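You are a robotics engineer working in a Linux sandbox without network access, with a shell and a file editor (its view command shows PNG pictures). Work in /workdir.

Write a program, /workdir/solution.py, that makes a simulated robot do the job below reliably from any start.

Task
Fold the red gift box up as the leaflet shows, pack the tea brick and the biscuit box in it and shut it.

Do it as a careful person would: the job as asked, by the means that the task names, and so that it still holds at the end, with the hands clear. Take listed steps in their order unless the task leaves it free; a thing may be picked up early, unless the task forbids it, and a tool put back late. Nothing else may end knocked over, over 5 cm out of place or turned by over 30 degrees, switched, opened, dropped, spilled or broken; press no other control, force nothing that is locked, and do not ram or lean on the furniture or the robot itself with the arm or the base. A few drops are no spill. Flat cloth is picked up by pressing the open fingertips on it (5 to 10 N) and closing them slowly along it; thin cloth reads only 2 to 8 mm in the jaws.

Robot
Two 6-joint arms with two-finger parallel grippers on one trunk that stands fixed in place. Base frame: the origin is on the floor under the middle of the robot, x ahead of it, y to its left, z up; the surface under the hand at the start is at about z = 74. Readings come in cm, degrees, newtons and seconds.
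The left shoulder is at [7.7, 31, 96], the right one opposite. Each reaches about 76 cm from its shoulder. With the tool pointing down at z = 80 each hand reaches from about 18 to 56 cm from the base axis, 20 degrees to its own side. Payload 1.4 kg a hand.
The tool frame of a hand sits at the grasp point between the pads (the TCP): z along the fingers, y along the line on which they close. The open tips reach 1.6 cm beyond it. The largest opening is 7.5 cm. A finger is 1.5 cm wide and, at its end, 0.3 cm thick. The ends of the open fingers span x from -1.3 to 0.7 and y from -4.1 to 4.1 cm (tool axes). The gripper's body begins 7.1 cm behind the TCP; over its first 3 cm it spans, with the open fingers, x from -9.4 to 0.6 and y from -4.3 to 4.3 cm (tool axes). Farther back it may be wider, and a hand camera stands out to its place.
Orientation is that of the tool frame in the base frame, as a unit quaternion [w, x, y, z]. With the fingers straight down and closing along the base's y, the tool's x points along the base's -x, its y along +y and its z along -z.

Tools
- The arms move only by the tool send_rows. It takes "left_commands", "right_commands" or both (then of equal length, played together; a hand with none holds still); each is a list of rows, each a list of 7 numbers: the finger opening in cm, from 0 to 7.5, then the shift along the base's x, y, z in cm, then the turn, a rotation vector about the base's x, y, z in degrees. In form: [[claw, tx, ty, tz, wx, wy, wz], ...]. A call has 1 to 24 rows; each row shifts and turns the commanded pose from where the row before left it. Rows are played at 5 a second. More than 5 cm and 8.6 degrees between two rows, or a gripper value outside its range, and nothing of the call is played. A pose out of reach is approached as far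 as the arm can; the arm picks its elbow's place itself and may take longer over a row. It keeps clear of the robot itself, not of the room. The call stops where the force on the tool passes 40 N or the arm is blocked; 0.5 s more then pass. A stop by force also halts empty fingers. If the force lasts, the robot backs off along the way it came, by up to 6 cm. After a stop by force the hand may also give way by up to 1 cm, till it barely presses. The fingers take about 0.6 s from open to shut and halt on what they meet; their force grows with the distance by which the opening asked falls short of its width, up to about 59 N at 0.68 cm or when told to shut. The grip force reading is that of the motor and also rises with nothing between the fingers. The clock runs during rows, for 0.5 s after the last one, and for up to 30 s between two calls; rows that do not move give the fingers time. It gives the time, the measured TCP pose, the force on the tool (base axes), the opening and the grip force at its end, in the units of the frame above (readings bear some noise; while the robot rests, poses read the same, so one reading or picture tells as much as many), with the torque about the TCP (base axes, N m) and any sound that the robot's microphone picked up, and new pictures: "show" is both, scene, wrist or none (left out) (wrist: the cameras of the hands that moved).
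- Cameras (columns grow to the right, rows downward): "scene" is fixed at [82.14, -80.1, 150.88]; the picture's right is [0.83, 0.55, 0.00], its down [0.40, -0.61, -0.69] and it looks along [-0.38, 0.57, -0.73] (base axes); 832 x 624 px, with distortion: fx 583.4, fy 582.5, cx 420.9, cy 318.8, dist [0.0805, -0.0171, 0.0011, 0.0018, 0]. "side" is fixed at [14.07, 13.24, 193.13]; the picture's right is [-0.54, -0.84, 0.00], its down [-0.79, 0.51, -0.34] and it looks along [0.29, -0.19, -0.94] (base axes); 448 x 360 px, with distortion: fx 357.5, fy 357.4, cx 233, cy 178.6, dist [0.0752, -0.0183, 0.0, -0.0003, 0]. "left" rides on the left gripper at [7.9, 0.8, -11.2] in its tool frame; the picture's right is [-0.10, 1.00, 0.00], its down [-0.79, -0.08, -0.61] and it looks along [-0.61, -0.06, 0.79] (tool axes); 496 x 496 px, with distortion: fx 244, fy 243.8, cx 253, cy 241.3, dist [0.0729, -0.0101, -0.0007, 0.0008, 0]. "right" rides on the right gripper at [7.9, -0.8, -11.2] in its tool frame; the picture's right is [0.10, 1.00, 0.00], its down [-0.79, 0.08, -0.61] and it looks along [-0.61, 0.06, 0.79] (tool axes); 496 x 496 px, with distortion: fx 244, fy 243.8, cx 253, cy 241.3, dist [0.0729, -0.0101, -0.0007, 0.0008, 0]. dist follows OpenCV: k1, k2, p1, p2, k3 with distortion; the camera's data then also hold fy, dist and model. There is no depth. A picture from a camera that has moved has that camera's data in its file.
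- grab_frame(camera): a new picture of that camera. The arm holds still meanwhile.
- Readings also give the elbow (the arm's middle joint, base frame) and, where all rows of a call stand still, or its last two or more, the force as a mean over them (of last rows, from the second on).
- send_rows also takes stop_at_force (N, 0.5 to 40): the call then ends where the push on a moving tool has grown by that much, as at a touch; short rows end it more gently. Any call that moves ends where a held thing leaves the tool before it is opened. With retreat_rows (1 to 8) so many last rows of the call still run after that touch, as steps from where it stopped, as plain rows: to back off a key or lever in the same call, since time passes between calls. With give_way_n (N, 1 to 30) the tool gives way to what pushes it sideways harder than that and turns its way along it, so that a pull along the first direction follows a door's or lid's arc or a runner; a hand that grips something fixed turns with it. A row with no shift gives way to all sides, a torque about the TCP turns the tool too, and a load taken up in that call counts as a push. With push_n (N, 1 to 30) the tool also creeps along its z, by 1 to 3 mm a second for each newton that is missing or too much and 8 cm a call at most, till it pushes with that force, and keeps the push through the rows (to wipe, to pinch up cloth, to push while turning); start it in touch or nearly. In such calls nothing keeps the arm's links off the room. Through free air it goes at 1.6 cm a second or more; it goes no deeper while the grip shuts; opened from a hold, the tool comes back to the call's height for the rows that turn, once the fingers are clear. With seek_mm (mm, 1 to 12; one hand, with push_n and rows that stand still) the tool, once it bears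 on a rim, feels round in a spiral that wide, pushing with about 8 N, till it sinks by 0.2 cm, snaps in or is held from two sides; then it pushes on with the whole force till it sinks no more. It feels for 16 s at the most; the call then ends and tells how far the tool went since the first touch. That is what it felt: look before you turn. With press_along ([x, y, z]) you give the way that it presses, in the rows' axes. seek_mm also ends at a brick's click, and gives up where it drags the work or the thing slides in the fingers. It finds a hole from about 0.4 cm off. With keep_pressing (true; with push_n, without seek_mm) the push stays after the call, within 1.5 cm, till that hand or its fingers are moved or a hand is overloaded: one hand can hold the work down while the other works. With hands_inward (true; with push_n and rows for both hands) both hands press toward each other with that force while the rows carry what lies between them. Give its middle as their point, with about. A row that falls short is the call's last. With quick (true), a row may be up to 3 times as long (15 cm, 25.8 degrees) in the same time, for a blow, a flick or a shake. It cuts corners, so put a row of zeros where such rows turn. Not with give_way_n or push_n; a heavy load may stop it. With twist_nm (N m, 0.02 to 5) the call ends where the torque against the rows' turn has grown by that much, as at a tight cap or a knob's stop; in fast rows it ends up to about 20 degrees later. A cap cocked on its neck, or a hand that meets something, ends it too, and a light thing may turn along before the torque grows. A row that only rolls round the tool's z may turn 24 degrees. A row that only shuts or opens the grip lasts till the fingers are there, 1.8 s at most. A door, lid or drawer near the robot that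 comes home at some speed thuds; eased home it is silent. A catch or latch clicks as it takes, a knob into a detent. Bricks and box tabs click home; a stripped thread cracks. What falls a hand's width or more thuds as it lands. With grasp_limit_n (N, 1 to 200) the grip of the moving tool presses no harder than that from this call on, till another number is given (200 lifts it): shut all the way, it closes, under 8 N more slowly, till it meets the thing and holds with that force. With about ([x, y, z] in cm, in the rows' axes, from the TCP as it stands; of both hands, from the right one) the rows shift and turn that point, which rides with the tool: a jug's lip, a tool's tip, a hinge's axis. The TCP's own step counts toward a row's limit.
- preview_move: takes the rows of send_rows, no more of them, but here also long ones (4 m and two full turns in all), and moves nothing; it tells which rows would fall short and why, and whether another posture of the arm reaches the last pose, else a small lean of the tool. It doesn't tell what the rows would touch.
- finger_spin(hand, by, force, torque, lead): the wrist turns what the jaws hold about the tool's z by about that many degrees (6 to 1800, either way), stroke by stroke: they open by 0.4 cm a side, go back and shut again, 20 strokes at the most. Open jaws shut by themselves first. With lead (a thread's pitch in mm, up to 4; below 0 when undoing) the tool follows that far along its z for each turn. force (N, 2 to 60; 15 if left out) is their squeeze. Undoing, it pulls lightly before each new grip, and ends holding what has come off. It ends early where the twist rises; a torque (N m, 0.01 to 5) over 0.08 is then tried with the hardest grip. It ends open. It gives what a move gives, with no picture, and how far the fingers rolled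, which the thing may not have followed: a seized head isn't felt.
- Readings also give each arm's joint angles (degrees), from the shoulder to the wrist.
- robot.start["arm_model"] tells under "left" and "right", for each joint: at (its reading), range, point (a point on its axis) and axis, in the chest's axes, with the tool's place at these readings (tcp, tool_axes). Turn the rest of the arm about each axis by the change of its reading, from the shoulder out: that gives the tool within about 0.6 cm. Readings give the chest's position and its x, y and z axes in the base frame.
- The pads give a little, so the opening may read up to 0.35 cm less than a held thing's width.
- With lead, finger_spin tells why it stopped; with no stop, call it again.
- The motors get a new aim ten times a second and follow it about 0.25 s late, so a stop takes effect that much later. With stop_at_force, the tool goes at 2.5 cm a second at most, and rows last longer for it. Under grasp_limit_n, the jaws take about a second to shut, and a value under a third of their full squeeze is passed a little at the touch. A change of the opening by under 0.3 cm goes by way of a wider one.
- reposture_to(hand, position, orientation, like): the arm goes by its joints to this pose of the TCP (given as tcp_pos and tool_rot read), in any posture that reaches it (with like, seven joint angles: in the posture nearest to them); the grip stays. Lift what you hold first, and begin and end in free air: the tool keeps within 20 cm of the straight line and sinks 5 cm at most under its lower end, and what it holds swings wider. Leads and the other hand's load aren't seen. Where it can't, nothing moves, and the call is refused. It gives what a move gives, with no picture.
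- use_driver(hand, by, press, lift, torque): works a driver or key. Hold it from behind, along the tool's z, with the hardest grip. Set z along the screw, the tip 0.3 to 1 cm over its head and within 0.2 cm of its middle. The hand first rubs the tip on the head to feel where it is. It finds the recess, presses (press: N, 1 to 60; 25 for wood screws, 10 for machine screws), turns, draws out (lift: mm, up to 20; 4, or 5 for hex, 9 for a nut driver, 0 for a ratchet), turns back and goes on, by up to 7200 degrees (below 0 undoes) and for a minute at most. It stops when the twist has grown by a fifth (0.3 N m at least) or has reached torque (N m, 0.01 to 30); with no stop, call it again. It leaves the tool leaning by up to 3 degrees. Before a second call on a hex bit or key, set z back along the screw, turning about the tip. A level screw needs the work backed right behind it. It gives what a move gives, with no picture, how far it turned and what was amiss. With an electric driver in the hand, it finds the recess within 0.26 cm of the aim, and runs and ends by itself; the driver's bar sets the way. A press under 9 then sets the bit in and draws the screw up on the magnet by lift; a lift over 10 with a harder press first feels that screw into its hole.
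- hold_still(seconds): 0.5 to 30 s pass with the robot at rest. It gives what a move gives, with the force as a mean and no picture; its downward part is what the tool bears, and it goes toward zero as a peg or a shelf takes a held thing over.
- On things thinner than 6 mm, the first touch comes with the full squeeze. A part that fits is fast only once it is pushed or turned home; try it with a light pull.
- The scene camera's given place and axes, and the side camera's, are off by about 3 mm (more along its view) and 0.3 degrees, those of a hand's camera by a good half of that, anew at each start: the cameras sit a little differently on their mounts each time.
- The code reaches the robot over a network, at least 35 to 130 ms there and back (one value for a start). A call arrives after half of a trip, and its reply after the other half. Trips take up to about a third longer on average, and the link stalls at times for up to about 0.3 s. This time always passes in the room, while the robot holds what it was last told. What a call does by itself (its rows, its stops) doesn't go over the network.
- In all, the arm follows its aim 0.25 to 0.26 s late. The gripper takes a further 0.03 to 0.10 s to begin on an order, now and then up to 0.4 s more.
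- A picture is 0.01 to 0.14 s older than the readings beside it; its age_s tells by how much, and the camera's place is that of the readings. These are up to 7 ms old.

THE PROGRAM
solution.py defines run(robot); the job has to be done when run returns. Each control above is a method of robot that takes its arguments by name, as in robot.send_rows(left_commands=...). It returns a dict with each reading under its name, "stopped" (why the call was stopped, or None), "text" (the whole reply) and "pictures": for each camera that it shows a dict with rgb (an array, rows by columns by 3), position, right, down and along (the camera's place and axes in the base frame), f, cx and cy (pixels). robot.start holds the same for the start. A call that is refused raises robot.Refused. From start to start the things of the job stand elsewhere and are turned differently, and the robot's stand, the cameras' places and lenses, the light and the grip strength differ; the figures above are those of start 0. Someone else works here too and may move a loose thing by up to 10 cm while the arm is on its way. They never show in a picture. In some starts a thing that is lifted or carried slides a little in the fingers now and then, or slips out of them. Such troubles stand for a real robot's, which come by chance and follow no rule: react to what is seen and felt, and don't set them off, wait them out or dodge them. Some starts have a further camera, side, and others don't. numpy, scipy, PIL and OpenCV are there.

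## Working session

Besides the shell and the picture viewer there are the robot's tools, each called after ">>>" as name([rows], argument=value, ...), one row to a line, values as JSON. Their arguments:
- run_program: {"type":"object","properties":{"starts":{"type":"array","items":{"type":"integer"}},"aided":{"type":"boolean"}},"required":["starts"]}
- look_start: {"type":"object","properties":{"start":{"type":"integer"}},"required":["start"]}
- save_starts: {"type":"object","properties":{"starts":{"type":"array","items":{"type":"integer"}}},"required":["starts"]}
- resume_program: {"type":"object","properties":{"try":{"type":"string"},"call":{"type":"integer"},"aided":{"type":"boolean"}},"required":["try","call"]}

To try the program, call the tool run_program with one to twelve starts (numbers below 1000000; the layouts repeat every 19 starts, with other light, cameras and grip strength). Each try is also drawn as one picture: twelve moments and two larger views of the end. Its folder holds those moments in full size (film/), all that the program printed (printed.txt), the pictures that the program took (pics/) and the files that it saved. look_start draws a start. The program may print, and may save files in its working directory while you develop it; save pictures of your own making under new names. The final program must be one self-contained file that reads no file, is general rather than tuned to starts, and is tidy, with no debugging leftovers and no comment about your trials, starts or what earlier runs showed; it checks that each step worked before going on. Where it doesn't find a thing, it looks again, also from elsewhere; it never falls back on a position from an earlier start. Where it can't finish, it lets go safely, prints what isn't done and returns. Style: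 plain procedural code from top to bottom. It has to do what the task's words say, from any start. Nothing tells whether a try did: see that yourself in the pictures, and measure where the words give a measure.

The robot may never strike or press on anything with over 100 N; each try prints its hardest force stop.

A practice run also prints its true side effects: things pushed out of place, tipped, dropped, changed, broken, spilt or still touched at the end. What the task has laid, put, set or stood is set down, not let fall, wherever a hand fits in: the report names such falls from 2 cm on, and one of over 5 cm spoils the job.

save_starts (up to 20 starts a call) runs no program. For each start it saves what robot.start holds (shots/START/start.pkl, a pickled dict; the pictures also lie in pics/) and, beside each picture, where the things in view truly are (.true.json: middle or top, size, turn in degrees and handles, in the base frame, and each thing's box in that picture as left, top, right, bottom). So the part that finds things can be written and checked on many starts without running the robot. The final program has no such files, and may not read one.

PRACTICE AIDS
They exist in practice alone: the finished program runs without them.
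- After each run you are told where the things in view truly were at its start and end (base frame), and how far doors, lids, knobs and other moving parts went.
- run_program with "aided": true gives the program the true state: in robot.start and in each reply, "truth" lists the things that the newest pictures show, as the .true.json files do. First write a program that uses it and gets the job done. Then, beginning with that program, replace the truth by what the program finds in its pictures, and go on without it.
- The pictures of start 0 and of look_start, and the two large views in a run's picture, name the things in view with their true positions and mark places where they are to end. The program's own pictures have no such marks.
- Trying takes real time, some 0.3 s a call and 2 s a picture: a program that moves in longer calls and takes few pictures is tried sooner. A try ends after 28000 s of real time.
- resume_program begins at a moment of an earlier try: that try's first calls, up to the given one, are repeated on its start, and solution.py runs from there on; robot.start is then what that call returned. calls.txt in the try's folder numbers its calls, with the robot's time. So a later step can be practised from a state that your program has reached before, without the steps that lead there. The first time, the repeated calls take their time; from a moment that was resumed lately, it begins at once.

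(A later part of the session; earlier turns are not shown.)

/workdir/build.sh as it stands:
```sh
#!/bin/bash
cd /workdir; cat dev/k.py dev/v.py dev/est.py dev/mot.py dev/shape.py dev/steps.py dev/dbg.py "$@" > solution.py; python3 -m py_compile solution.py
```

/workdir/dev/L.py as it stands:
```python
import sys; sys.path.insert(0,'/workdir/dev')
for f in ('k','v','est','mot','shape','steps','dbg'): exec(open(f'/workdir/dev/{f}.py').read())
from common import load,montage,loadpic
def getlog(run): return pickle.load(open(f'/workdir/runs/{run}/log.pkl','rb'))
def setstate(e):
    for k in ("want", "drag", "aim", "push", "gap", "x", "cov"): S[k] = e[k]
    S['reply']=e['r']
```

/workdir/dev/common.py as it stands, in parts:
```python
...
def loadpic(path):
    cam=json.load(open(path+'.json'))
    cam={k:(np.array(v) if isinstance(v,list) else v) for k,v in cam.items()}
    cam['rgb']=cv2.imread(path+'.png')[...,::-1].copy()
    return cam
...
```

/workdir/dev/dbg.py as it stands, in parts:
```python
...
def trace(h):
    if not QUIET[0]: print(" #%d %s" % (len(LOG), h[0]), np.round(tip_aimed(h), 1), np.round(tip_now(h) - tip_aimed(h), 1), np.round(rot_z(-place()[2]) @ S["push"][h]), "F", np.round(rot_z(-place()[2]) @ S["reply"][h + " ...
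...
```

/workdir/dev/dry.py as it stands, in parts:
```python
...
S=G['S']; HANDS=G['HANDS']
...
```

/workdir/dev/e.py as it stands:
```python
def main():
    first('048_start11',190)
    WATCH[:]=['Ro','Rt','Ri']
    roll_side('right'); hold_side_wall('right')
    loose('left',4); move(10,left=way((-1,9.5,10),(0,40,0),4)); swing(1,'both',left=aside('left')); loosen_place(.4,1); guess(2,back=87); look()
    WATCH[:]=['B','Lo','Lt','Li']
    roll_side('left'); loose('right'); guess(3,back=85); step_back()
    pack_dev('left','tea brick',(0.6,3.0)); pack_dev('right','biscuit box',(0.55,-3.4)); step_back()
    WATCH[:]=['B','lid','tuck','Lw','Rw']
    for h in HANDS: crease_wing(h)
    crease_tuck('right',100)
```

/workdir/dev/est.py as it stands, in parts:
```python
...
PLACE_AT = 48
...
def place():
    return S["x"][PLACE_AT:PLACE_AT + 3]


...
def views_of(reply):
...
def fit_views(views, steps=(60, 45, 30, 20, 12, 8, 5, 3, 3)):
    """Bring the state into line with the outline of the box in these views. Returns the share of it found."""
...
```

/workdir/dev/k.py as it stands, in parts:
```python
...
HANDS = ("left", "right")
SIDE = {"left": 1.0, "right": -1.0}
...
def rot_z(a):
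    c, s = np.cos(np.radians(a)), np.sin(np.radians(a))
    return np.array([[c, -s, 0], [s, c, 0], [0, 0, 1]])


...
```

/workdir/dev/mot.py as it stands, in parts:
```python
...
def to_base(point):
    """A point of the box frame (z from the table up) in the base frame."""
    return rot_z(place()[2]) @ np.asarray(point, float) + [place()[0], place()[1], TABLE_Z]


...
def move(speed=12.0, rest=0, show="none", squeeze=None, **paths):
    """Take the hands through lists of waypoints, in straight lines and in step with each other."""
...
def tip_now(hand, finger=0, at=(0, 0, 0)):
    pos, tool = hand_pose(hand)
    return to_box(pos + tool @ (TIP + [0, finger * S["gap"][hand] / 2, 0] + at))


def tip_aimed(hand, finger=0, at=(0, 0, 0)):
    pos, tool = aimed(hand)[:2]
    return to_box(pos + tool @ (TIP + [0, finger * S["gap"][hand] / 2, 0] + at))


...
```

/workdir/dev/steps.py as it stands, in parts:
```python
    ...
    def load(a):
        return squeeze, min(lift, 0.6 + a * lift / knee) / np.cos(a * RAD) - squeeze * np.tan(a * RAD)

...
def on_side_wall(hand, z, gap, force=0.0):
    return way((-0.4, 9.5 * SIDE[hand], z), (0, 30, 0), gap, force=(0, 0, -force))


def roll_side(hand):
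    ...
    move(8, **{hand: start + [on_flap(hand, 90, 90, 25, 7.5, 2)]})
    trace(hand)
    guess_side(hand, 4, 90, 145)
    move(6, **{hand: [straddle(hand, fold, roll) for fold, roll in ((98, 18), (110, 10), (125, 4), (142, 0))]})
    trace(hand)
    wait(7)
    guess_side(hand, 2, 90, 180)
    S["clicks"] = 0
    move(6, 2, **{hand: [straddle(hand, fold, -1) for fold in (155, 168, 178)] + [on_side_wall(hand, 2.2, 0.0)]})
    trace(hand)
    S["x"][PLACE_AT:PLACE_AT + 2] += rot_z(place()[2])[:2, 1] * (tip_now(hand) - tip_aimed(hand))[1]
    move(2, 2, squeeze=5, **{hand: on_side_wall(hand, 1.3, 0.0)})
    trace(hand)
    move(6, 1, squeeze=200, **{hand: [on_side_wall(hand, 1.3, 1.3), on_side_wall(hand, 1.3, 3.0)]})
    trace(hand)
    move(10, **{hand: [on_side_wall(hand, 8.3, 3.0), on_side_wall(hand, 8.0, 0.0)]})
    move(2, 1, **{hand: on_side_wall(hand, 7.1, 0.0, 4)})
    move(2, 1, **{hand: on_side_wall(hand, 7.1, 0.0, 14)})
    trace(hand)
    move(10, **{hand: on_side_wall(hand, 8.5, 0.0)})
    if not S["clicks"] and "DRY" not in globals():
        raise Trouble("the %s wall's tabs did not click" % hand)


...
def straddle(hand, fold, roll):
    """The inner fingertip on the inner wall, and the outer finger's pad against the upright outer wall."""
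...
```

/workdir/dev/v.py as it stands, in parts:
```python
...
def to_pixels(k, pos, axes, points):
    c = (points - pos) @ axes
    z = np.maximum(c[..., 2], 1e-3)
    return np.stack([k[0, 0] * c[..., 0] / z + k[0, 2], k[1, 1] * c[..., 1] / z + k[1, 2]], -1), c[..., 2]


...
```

```bash
cd /workdir && python3 - <<'E'
import pickle
for run,h,a,b in (('047_start11','right',196,206),('047_start11','left',217,225),('050_start11','right',193,199),('048_start11','right',197,203),('046_start11','right',197,205)):
    L=pickle.load(open('/workdir/runs/%s/log.pkl'%run,'rb'))
    print(run,h,[ (i+1,round(L[i]['t']-L[i-1]['t'],1),round(L[i]['gap'][h],2),L[i]['r'][h+'_finger_gap'],L[i]['r'][h+'_grip_force']) for i in range(a-1,b)])
E
ls runs/045_start11/pics | head -40
```

```text
047_start11 right [(196, 1.1, np.float64(2.23), 2.56, 0.9), (197, 0.9, np.float64(2.23), 2.25, 6.7), (198, 2.4, np.float64(0.0), 1.6, 7.8), (199, 1.2, np.float64(0.0), 1.36, 7.6), (200, 0.9, np.float64(0.0), 1.15, 8.3), (201, 1.0, np.float64(0.0), 0.99, 8.9), (202, 1.4, np.float64(0.0), 0.91, 8.7), (203, 1.0, np.float64(0.0), 0.91, 8.6), (204, 1.0, np.float64(0.0), 0.91, 8.3), (205, 1.1, np.float64(0.0), 0.88, 57.6), (206, 1.6, np.float64(0.0), 0.87, 58.3)]
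047_start11 left [(217, 1.5, np.float64(3.17), 3.23, 0.8), (218, 0.8, np.float64(2.23), 2.34, 7.6), (219, 1.7, np.float64(0.0), 2.16, 8.5), (220, 1.2, np.float64(0.0), 2.16, 8.8), (221, 1.0, np.float64(0.0), 2.17, 10.2), (222, 0.9, np.float64(0.0), 2.17, 10.1), (223, 1.0, np.float64(0.0), 2.17, 9.4), (224, 1.6, np.float64(0.0), 0.85, 52.5), (225, 2.0, np.float64(0.0), 0.85, 52.5)]
050_start11 right [(193, 1.8, np.float64(3.92), 3.92, 0.7), (194, 7.6, np.float64(3.92), 3.92, 1.5), (195, 1.7, np.float64(0.0), 0.89, 21.3), (196, 1.6, np.float64(0.0), 0.89, 21.6), (197, 1.2, np.float64(3.0), 2.97, 0.0), (198, 1.7, np.float64(0.0), 0.0, 43.9), (199, 1.4, np.float64(0.0), 0.0, 44.5)]
048_start11 right [(197, 0.8, np.float64(3.17), 3.05, 1.2), (198, 1.2, np.float64(2.23), 2.34, 15.2), (199, 0.8, np.float64(1.37), 1.59, 14.2), (200, 1.3, np.float64(0.0), 0.88, 44.5), (201, 2.2, np.float64(0.0), 0.0, 42.1), (202, 1.4, np.float64(0.0), 0.0, 41.8), (203, 0.9, np.float64(0.0), 0.0, 41.6)]
046_start11 right [(197, 1.0, np.float64(1.15), 1.17, 9.5), (198, 0.7, np.float64(1.15), 1.24, 6.5), (199, 1.2, np.float64(1.15), 1.2, 3.8), (200, 1.0, np.float64(1.15), 1.15, 3.1), (201, 0.7, np.float64(1.15), 1.15, 2.4), (202, 1.2, np.float64(1.15), 1.13, 1.3), (203, 0.9, np.float64(1.15), 1.12, 0.8), (204, 1.0, np.float64(1.15), 1.13, 1.1), (205, 1.1, np.float64(0.0), 0.83, 58.2)]
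067_left.json
067_left.png
067_right.json
067_right.png
067_scene.json
067_scene.png
080_left.json
080_left.png
080_right.json
080_right.png
080_scene.json
080_scene.png
093_left.json
093_left.png
093_right.json
093_right.png
093_scene.json
093_scene.png
106_left.json
106_left.png
106_right.json
106_right.png
106_scene.json
106_scene.png
122_left.json
122_left.png
122_right.json
122_right.png
122_scene.json
122_scene.png
145_left.json
145_left.png
145_right.json
145_right.png
145_scene.json
145_scene.png
160_left.json
160_left.png
160_right.json
160_right.png
```

```bash
cd /workdir && cat > /tmp/s4.py <<'E'
exec(open('/workdir/dev/L.py').read())
import glob,json
L=getlog('045_start11')
out=[]
for f,call in (('067',61),('106',97),('122',118)):
  for h in HANDS:
    pic=loadpic('/workdir/runs/045_start11/pics/%s_%s.png'%(f,h)); e=L[call-1]; setstate(e)
    r=dict(e['r']); r['pictures']={h:pic}
    v=views_of(r)[0]; fit_views([v],steps=(8,5,3,3))
    s=SIDE[h]; X,Y=np.meshgrid(np.arange(-7,7,.025),np.arange(7.5,11,.025)*s)
    P=np.stack([X,Y,0*X+.3],-1).reshape(-1,3); W=np.array([to_base(p) for p in P[[0]]]); W=P@rot_z(place()[2]).T+[place()[0],place()[1],74]
    uv=to_pixels(v['k'],v['true pos'],v['true axes'],W)[0].reshape(*X.shape,2).astype(np.float32)
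    im=cv2.remap(v['rgb'],uv[...,0],uv[...,1],cv2.INTER_CUBIC); im=np.clip(im*2.0,0,255).astype(np.uint8)
    for y in (8,9,10): cv2.line(im,(0,int((y-7.5)*40)),(15,int((y-7.5)*40)),(255,255,0),1)
    out.append(im)
im=np.vstack([np.hstack(out[i:i+2]) for i in (0,2,4)])
cv2.imwrite('/tmp/slots.png',im[...,::-1])
E
python3 /tmp/s4.py
```

```text
Traceback (most recent call last):
  File "/tmp/s4.py", line 7, in <module>
    pic=loadpic('/workdir/runs/045_start11/pics/%s_%s.png'%(f,h)); e=L[call-1]; setstate(e)
  File "/workdir/dev/common.py", line 29, in loadpic
    cam=json.load(open(path+'.json'))
                  ~~~~^^^^^^^^^^^^^^
FileNotFoundError: [Errno 2] No such file or directory: '/workdir/runs/045_start11/pics/067_left.png.json'
```

View /tmp/slots.png

```text
The path /tmp/slots.png does not exist. Please provide a valid path.
```

```bash
cd /workdir && sed -i "s#%s_%s.png'%(f,h)#%s_%s'%(f,h)#" /tmp/s4.py && python3 /tmp/s4.py
```

```text
(no output)
```

View /tmp/slots.png

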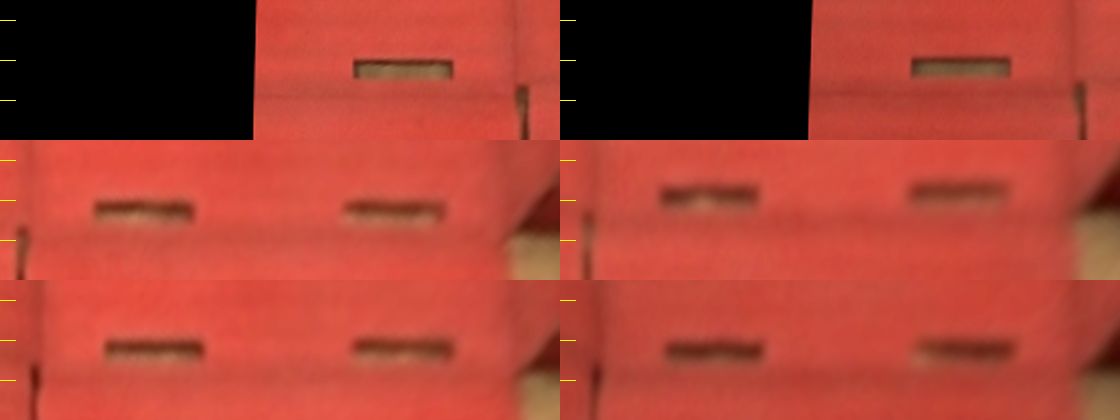

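```bash
cd /workdir && python3 - <<'E'
p='/workdir/dev/steps.py'; t=open(p).read()
a=t.index('    move(6, 2, **{hand: [straddle(hand, fold, -1) for fold in (155, 168, 178)]'); b=t.index('    move(10, **{hand: [on_side_wall(hand, 8.3, 3.0), on_side_wall(hand, 8.0, 0.0)]})')
t=t[:a]+'''    move(6, **{hand: [straddle(hand, fold, -1) for fold in (155, 165)]})
    trace(hand)
    move(4, 1, **{hand: on_side_wall(hand, 1.7, 1.7, 5)})
    trace(hand)
    for gap, force in ((0.8, 5), (0.8, 10), (0.8, 15), (0.0, 15)):
        move(4, 2, **{hand: on_side_wall(hand, 1.7, gap, force)})
        trace(hand)
        print(S["reply"][hand + "_grip_force"], end="")
    S["x"][PLACE_AT:PLACE_AT + 2] += rot_z(place()[2])[:2, 1] * (tip_now(hand) - tip_aimed(hand))[1]
    move(6, 1, **{hand: [on_side_wall(hand, 1.7, 0.0), on_side_wall(hand, 1.7, 3.0)]})
    trace(hand)
'''+t[b:]
open(p,'w').write(t)
E
./build.sh dev/e.py && python3 dev/dry.py 11
```

```text
dry calls 114 time 623
```

>>> resume_program(try="048_start11", call=190, aided=true)

```text
start 11: the program ran to its end; ended at 633 s after 117 calls; force stops 0; side effects: none; picture: runs/051_start11/film.png
truly, at the start (base frame, cm): red gift box middle [37.1, 5.5, 74.1], turned -77.0 degrees; tea brick middle [39.8, 43.6, 75.0], turned 19.0 degrees; red gift box inside top [37.5, 5.6, 74.3], turned -77.0 degrees; biscuit box middle [48.0, -23.2, 74.9], turned -136.0 degrees; red gift box left inner wall middle [32.4, 25.1, 74.1], turned to 0.0 degrees (shut 90.0, open 0.0); red gift box left wall top middle [33.2, 21.7, 74.1], turned to 0.0 degrees (shut 90.0, open 0.0); red gift box right inner wall middle [41.7, -14.2, 74.1], turned to 0.0 degrees (shut 90.0, open 0.0); red gift box left outer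 wall middle [34.1, 18.2, 74.1], turned to -0.0 degrees (shut 90.0, open 0.0); red gift box left front ear middle [25.5, 15.2, 74.1], turned to -0.0 degrees (shut 90.0, open 0.0); red gift box right wall top middle [40.9, -10.8, 74.1], turned to 0.0 degrees (shut 90.0, open 0.0); red gift box right front ear middle [31.1, -8.4, 74.1], turned to -0.0 degrees (shut 90.0, open 0.0); red gift box left back ear middle [43.1, 19.4, 74.1], turned to 0.0 degrees (shut 90.0, open 0.0)
truly, at the end (base frame, cm): red gift box middle [38.2, 10.8, 74.1], turned -90.0 degrees; tea brick middle [38.7, 13.9, 75.3], turned 0.0 degrees; red gift box inside top [38.6, 10.8, 74.3], turned -90.0 degrees; biscuit box middle [38.7, 7.0, 75.2], turned -180.0 degrees; red gift box left lid wing middle [43.1, 20.2, 86.6], turned to 73.4 degrees (shut 90.0, open 0.0); red gift box right lid wing middle [43.1, 1.3, 86.6], turned to 71.6 degrees (shut 90.0, open 0.0); red gift box left wall top middle [38.2, 20.3, 80.6], turned to 92.2 degrees (shut 90.0, open 0.0); red gift box right wall top middle [38.2, 1.3, 80.7], turned to 81.8 degrees (shut 90.0, open 0.0); red gift box left outer wall middle [38.2, 20.6, 77.4], turned to 89.6 degrees (shut 90.0, open 0.0); red gift box left front ear middle [34.9, 20.3, 77.3], turned to 89.5 degrees (shut 90.0, open 0.0); red gift box right outer wall middle [38.2, 0.9, 77.4], turned to 89.6 degrees (shut 90.0, open 0.0); red gift box left inner wall middle [38.2, 19.9, 77.4], turned to 87.1 degrees (shut 90.0, open 0.0); red gift box right front ear middle [34.9, 1.3, 77.3], turned to 89.5 degrees (shut 90.0, open 0.0); red gift box right inner wall middle [38.2, 1.6, 77.5], turned to 97.5 degrees (shut 90.0, open 0.0); red gift box left back ear middle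 [41.8, 20.3, 77.5], turned to 89.5 degrees (shut 90.0, open 0.0); red gift box right back ear middle [41.8, 1.3, 77.5], turned to 89.5 degrees (shut 90.0, open 0.0)
truly, parts that move: red gift box left inner wall turns from 90 (shut) to 0 (open) degrees: 0 at the start, 0 to 100 on the way, 87.1 at the end; red gift box left wall top turns from 90 (shut) to 0 (open) degrees: 0 at the start, 0 to 99.3 on the way, 92.2 at the end; red gift box right inner wall turns from 90 (shut) to 0 (open) degrees: 0 at the start, 0 to 109.1 on the way, 97.5 at the end; red gift box left outer wall turns from 90 (shut) to 0 (open) degrees: -0 at the start, -0 to 90.4 on the way, 89.6 at the end; red gift box left front ear turns from 90 (shut) to 0 (open) degrees: -0 at the start, -0 to 91.2 on the way, 89.5 at the end; red gift box right wall top turns from 90 (shut) to 0 (open) degrees: 0 at the start, 0 to 99.1 on the way, 81.8 at the end; red gift box right front ear turns from 90 (shut) to 0 (open) degrees: -0 at the start, -0 to 92 on the way, 89.5 at the end; red gift box left back ear turns from 90 (shut) to 0 (open) degrees: 0 at the start, 0 to 92.1 on the way, 89.5 at the end
8 Lt=82
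12.0 #226 l [-0.4  9.5  1.7] [-0.1 -0.1 -0.6] [  0.   0. -15.] F [ 0. -0. 16.] g0.85 Lo=90 Li=98 Lt=82
58.6 #227 l [-0.4  9.6  1.7] [-0.3  0.  -0.6] [0. 0. 0.] F [1. 0. 1.] g3.05 Lo=90 Li=97 Lt=82
 #230 l [-0.4  9.5  7.1] [-0.7 -0.  -0.4] [  0.   0. -14.] F [-4.  1. 23.] g0.01 Lt=93 Li=87 Lo=90
#234 look 0.48 [38.3 11.  -0.9] ([38.4, 10.9], -1.0, 0) F 90/? B 89/? LFe 88/90 LBe 94/90 Lo 91/90 Lt 90/92 Li 90/87 RFe 91/90 RBe 95/90 Ro 91/90 Rt 90/82 Ri 90/98
 #241 l [0.6 3.  1.2] [-0.7  0.2 -0.3] [ 0.  0. -2.] F [-2.  1.  8.] g5.17 Li=87 Lo=90 B=88 Lt=92
tea brick (array([0.51, 3.05, 1.3 ]), -1.0)
 #252 r [ 0.6 -3.4  1.2] [-0.3 -0.4  0.1] [ 0.  0. -2.] F [-3. -4.  6.] g4.59 B=88 Li=87 Lo=90 Lt=92
biscuit box (array([ 0.72, -3.85,  1.2 ]), 179.0)
#257 look 0.47 [38.5 11.  -0.3] ([38.5, 10.9], 0.0, 0) F 90/? B 89/? LFe 88/90 LBe 94/90 Lo 91/90 Lt 90/92 Li 90/87 RFe 91/90 RBe 95/90 Ro 91/90 Rt 90/82 Ri 90/98
 #265 l [ 3.3  7.9 13. ] [ 0.1  0.2 -0.1] [0. 0. 0.] F [-1.  4. -1.] g0.18 Lw=104
 #267 l [ 7.8 12.9 12.9] [-0.3 -0.1 -0.4] [0. 0. 0.] F [ 5.  2. -1.] g7.46 Lw=52 B=88
 #268 l [ 5.6  7.4 13. ] [ 0.4 -0.3 -0.1] [ 1. -3. -0.] F [ 2.  1. -0.] g7.46 Lw=116 lid=1
 #270 l [ 6.   5.6 13. ] [ 0.1  0.5 -0.2] [0. 0. 0.] F [-1.  3.  2.] g0.60 Lw=172 lid=2
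#274 look 0.46 [38.7 11.   0. ] ([38.7, 10.9], 0.0, 0) F 90/? B 88/? LFe 88/90 LBe 94/90 Lo 91/90 Lt 90/92 Li 90/87 Lw 90/73 RFe 91/90 RBe 95/90 Ro 91/90 Rt 90/82 Ri 90/98
 #282 r [ 3.5 -7.9 13.1] [-0.3 -0.1 -0.3] [0. 0. 0.] F [-3. -6. -0.] g0.20 Rw=104 lid=1
 #284 r [  8.1 -12.9  12.9] [-0.  -0.3 -0.5] [0. 0. 0.] F [-1. -1. -1.] g7.48 Rw=52 B=85 Lw=73
 #285 r [ 5.8 -7.4 13. ] [ 0.4 -0.  -0.3] [ 1.  3. -0.] F [-4. -3. -0.] g7.48 Rw=112
 #287 r [ 6.2 -5.6 13. ] [-0.2 -0.8 -0.7] [0. 0. 0.] F [-5. -5.  1.] g0.50 Rw=172 lid=2
#291 look 0.45 [38.5 10.8 -0.2] ([38.4, 10.8], 0.0, 0) F 90/? B 88/? lid -6/? LFe 88/90 LBe 94/90 Lo 91/90 Lt 90/92 Li 90/87 Lw 89/73 RFe 91/90 RBe 95/90 Ro 91/90 Rt 90/82 Ri 90/98 Rw 90/72
 #299 r [ 7.4 -3.  20.3] [-1.  -0.5 -0.3] [0. 0. 0.] F [0. 1. 4.] g0.22 tuck=24 Rw=72 B=85 Lw=73
 #300 r [ 7.  -3.  19.3] [-0.2 -0.5 -0.3] [0. 0. 0.] F [-2. -1.  4.] g0.22 tuck=62 Rw=72 lid=-6 B=84 Lw=73
 #301 r [ 7.1 -3.  17.9] [-0.1 -0.3 -0.1] [0. 0. 0.] F [-2. -3.  3.] g0.22 tuck=97 Rw=72 lid=-9 B=84 Lw=73
#307 look 0.22 [38.4 10.8 -0.1] ([38.2, 10.8], 0.0, 0) F 90/? B 88/? lid -6/? tuck 52/? LFe 88/90 LBe 94/90 Lo 91/90 Lt 90/92 Li 90/87 Lw 89/73 RFe 91/90 RBe 95/90 Ro 91/90 Rt 90/82 Ri 90/98 Rw 90/72
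```

```bash
cd /workdir && wc -l dev/*.py && head -60 runs/051_start11/printed.txt
```

```text
    7 dev/L.py
   20 dev/a1.py
   42 dev/a2.py
   11 dev/a3.py
   39 dev/common.py
   78 dev/dbg.py
  112 dev/dry.py
   11 dev/e.py
   18 dev/e1.py
   19 dev/e2.py
   18 dev/e3.py
   33 dev/e4.py
   21 dev/e5.py
   19 dev/e6.py
   22 dev/e_cal.py
  193 dev/est.py
   95 dev/k.py
   24 dev/kin0.py
   29 dev/m0.py
  168 dev/mot.py
    4 dev/q.py
   33 dev/shape.py
  529 dev/steps.py
  165 dev/steps_old.py
   31 dev/t1.py
   26 dev/t2.py
   18 dev/t3.py
   12 dev/t4.py
  170 dev/v.py
 1967 total
 #192 r [-0.9 -8.3  6.2] [-0.2 -0.6 -0.7] [ 0.  0. -2.] F [-1. -2.  3.] g7.48 Rt=60 Ro=90 Ri=37
 #193 r [-0.4 -8.   3.5] [-0.1  0.2 -0. ] [ 0.  1. -2.] F [-2. -5.  4.] g3.92 Ri=39 Rt=99 Ro=90
 #195 r [-0.6 -8.6  2.4] [0.1 0.2 0.2] [ 0.  0. -2.] F [-3. -2. 10.] g2.43 Ri=62 Ro=90 Rt=98
 #197 r [-0.4 -9.5  1.7] [-0.   0.7  0.9] [ 0.  0. -5.] F [-2. -2.  7.] g1.83 Ri=84 Ro=89 Rt=83
 #198 r [-0.4 -9.5  1.7] [-0.   0.3  0.8] [ 0.  0. -5.] F [-2. -1.  8.] g0.90 Ri=109 Ro=90 Rt=71
20.3 #199 r [-0.4 -9.5  1.7] [-0.1  0.3  0.7] [  0.   0. -10.] F [-3. -1. 14.] g0.90 Ri=108 Ro=90 Rt=72
20.0 #200 r [-0.4 -9.5  1.7] [-0.2  0.3  0.6] [  0.   0. -15.] F [-3.  0. 18.] g0.90 Ri=106 Ro=90 Rt=75
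20.2 #201 r [-0.4 -9.5  1.7] [-0.2  0.3  0.5] [  0.   0. -15.] F [-1.  1. 19.] g0.86 Ri=105 Ro=90 Rt=75
58.0   ! heard click, click
 #202 r [-0.2 -9.7  1.7] [-0.2 -0.1 -0.4] [0. 0. 0.] F [-1. -1.  0.] g2.98 Ro=90 Ri=98 Rt=81
 #205 r [-0.4 -9.5  7.1] [-0.6 -0.3 -0.5] [  0.   0. -14.] F [-1.  0. 19.] g0.00 Rt=81 Ri=98 Ro=90
#212 look 0.57 [38.2 11.1 -0.8] ([38.3, 11.0], -1.0, 0) F 90/87 B 89/89 LFe 88/? LBe 94/? Lt 15/4 Li 3/12 RFe 91/90 RBe 95/90 Ro 91/90 Rt 90/81 Ri 90/99
 #217 l [-1.2 11.3  7.3] [-0.1 -0.4 -0.4] [ 0. -4. -5.] F [3. 3. 5.] g7.44 Lt=35 Lo=90 Li=30
 #218 l [-1.1  8.1  6.2] [-0.5  0.2 -0.6] [-0. -0. -2.] F [2. 1. 2.] g7.47 Lt=70 Li=27 Lo=90
 #219 l [-0.4  8.   3.5] [-0.3  0.1 -0.2] [-0. -1. -2.] F [-3.  2.  4.] g3.76 Li=44 Lo=90 Lt=99 B=88
 #221 l [-0.5  8.6  2.4] [-0.   0.1  0.3] [-0. -0. -2.] F [-3.  0. 11.] g2.52 Li=61 Lo=90 Lt=99 B=88
 #222 l [-0.4  9.5  1.7] [ 0.  -0.4  0.6] [ 0.  0. -5.] F [-4. -0. 19.] g1.83 Li=92 Lo=90 Lt=77
   ! heard click, click
 #223 l [-0.4  9.5  1.7] [ 0.1 -0.1  0.3] [ 0.  0. -5.] F [-4. -0. 14.] g0.92 Lo=90 Li=100 Lt=80
11.4 #224 l [-0.4  9.5  1.7] [ 0.1 -0.1 -0.1] [  0.   0. -10.] F [-2. -0. 16.] g0.92 Lo=90 Li=99 Lt=81
11.8 #225 l [-0.4  9.5  1.7] [-0.1 -0.1 -0.6] [  0.   0. -15.] F [ 0.  1. 16.] g0.92 Lo=90 Li=98 Lt=82
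12.0 #226 l [-0.4  9.5  1.7] [-0.1 -0.1 -0.6] [  0.   0. -15.] F [ 0. -0. 16.] g0.85 Lo=90 Li=98 Lt=82
58.6 #227 l [-0.4  9.6  1.7] [-0.3  0.  -0.6] [0. 0. 0.] F [1. 0. 1.] g3.05 Lo=90 Li=97 Lt=82
 #230 l [-0.4  9.5  7.1] [-0.7 -0.  -0.4] [  0.   0. -14.] F [-4.  1. 23.] g0.01 Lt=93 Li=87 Lo=90
#234 look 0.48 [38.3 11.  -0.9] ([38.4, 10.9], -1.0, 0) F 90/? B 89/? LFe 88/90 LBe 94/90 Lo 91/90 Lt 90/92 Li 90/87 RFe 91/90 RBe 95/90 Ro 91/90 Rt 90/82 Ri 90/98
 #241 l [0.6 3.  1.2] [-0.7  0.2 -0.3] [ 0.  0. -2.] F [-2.  1.  8.] g5.17 Li=87 Lo=90 B=88 Lt=92
tea brick (array([0.51, 3.05, 1.3 ]), -1.0)
 #252 r [ 0.6 -3.4  1.2] [-0.3 -0.4  0.1] [ 0.  0. -2.] F [-3. -4.  6.] g4.59 B=88 Li=87 Lo=90 Lt=92
biscuit box (array([ 0.72, -3.85,  1.2 ]), 179.0)
#257 look 0.47 [38.5 11.  -0.3] ([38.5, 10.9], 0.0, 0) F 90/? B 89/? LFe 88/90 LBe 94/90 Lo 91/90 Lt 90/92 Li 90/87 RFe 91/90 RBe 95/90 Ro 91/90 Rt 90/82 Ri 90/98
 #265 l [ 3.3  7.9 13. ] [ 0.1  0.2 -0.1] [0. 0. 0.] F [-1.  4. -1.] g0.18 Lw=104
 #267 l [ 7.8 12.9 12.9] [-0.3 -0.1 -0.4] [0. 0. 0.] F [ 5.  2. -1.] g7.46 Lw=52 B=88
 #268 l [ 5.6  7.4 13. ] [ 0.4 -0.3 -0.1] [ 1. -3. -0.] F [ 2.  1. -0.] g7.46 Lw=116 lid=1
 #270 l [ 6.   5.6 13. ] [ 0.1  0.5 -0.2] [0. 0. 0.] F [-1.  3.  2.] g0.60 Lw=172 lid=2
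#274 look 0.46 [38.7 11.   0. ] ([38.7, 10.9], 0.0, 0) F 90/? B 88/? LFe 88/90 LBe 94/90 Lo 91/90 Lt 90/92 Li 90/87 Lw 90/73 RFe 91/90 RBe 95/90 Ro 91/90 Rt 90/82 Ri 90/98
 #282 r [ 3.5 -7.9 13.1] [-0.3 -0.1 -0.3] [0. 0. 0.] F [-3. -6. -0.] g0.20 Rw=104 lid=1
 #284 r [  8.1 -12.9  12.9] [-0.  -0.3 -0.5] [0. 0. 0.] F [-1. -1. -1.] g7.48 Rw=52 B=85 Lw=73
 #285 r [ 5.8 -7.4 13. ] [ 0.4 -0.  -0.3] [ 1.  3. -0.] F [-4. -3. -0.] g7.48 Rw=112
 #287 r [ 6.2 -5.6 13. ] [-0.2 -0.8 -0.7] [0. 0. 0.] F [-5. -5.  1.] g0.50 Rw=172 lid=2
#291 look 0.45 [38.5 10.8 -0.2] ([38.4, 10.8], 0.0, 0) F 90/? B 88/? lid -6/? LFe 88/90 LBe 94/90 Lo 91/90 Lt 90/92 Li 90/87 Lw 89/73 RFe 91/90 RBe 95/90 Ro 91/90 Rt 90/82 Ri 90/98 Rw 90/72
 #299 r [ 7.4 -3.  20.3] [-1.  -0.5 -0.3] [0. 0. 0.] F [0. 1. 4.] g0.22 tuck=24 Rw=72 B=85 Lw=73
 #300 r [ 7.  -3.  19.3] [-0.2 -0.5 -0.3] [0. 0. 0.] F [-2. -1.  4.] g0.22 tuck=62 Rw=72 lid=-6 B=84 Lw=73
 #301 r [ 7.1 -3.  17.9] [-0.1 -0.3 -0.1] [0. 0. 0.] F [-2. -3.  3.] g0.22 tuck=97 Rw=72 lid=-9 B=84 Lw=73
#307 look 0.22 [38.4 10.8 -0.1] ([38.2, 10.8], 0.0, 0) F 90/? B 88/? lid -6/? tuck 52/? LFe 88/90 LBe 94/90 Lo 91/90 Lt 90/92 Li 90/87 Lw 89/73 RFe 91/90 RBe 95/90 Ro 91/90 Rt 90/82 Ri 90/98 Rw 90/72
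```

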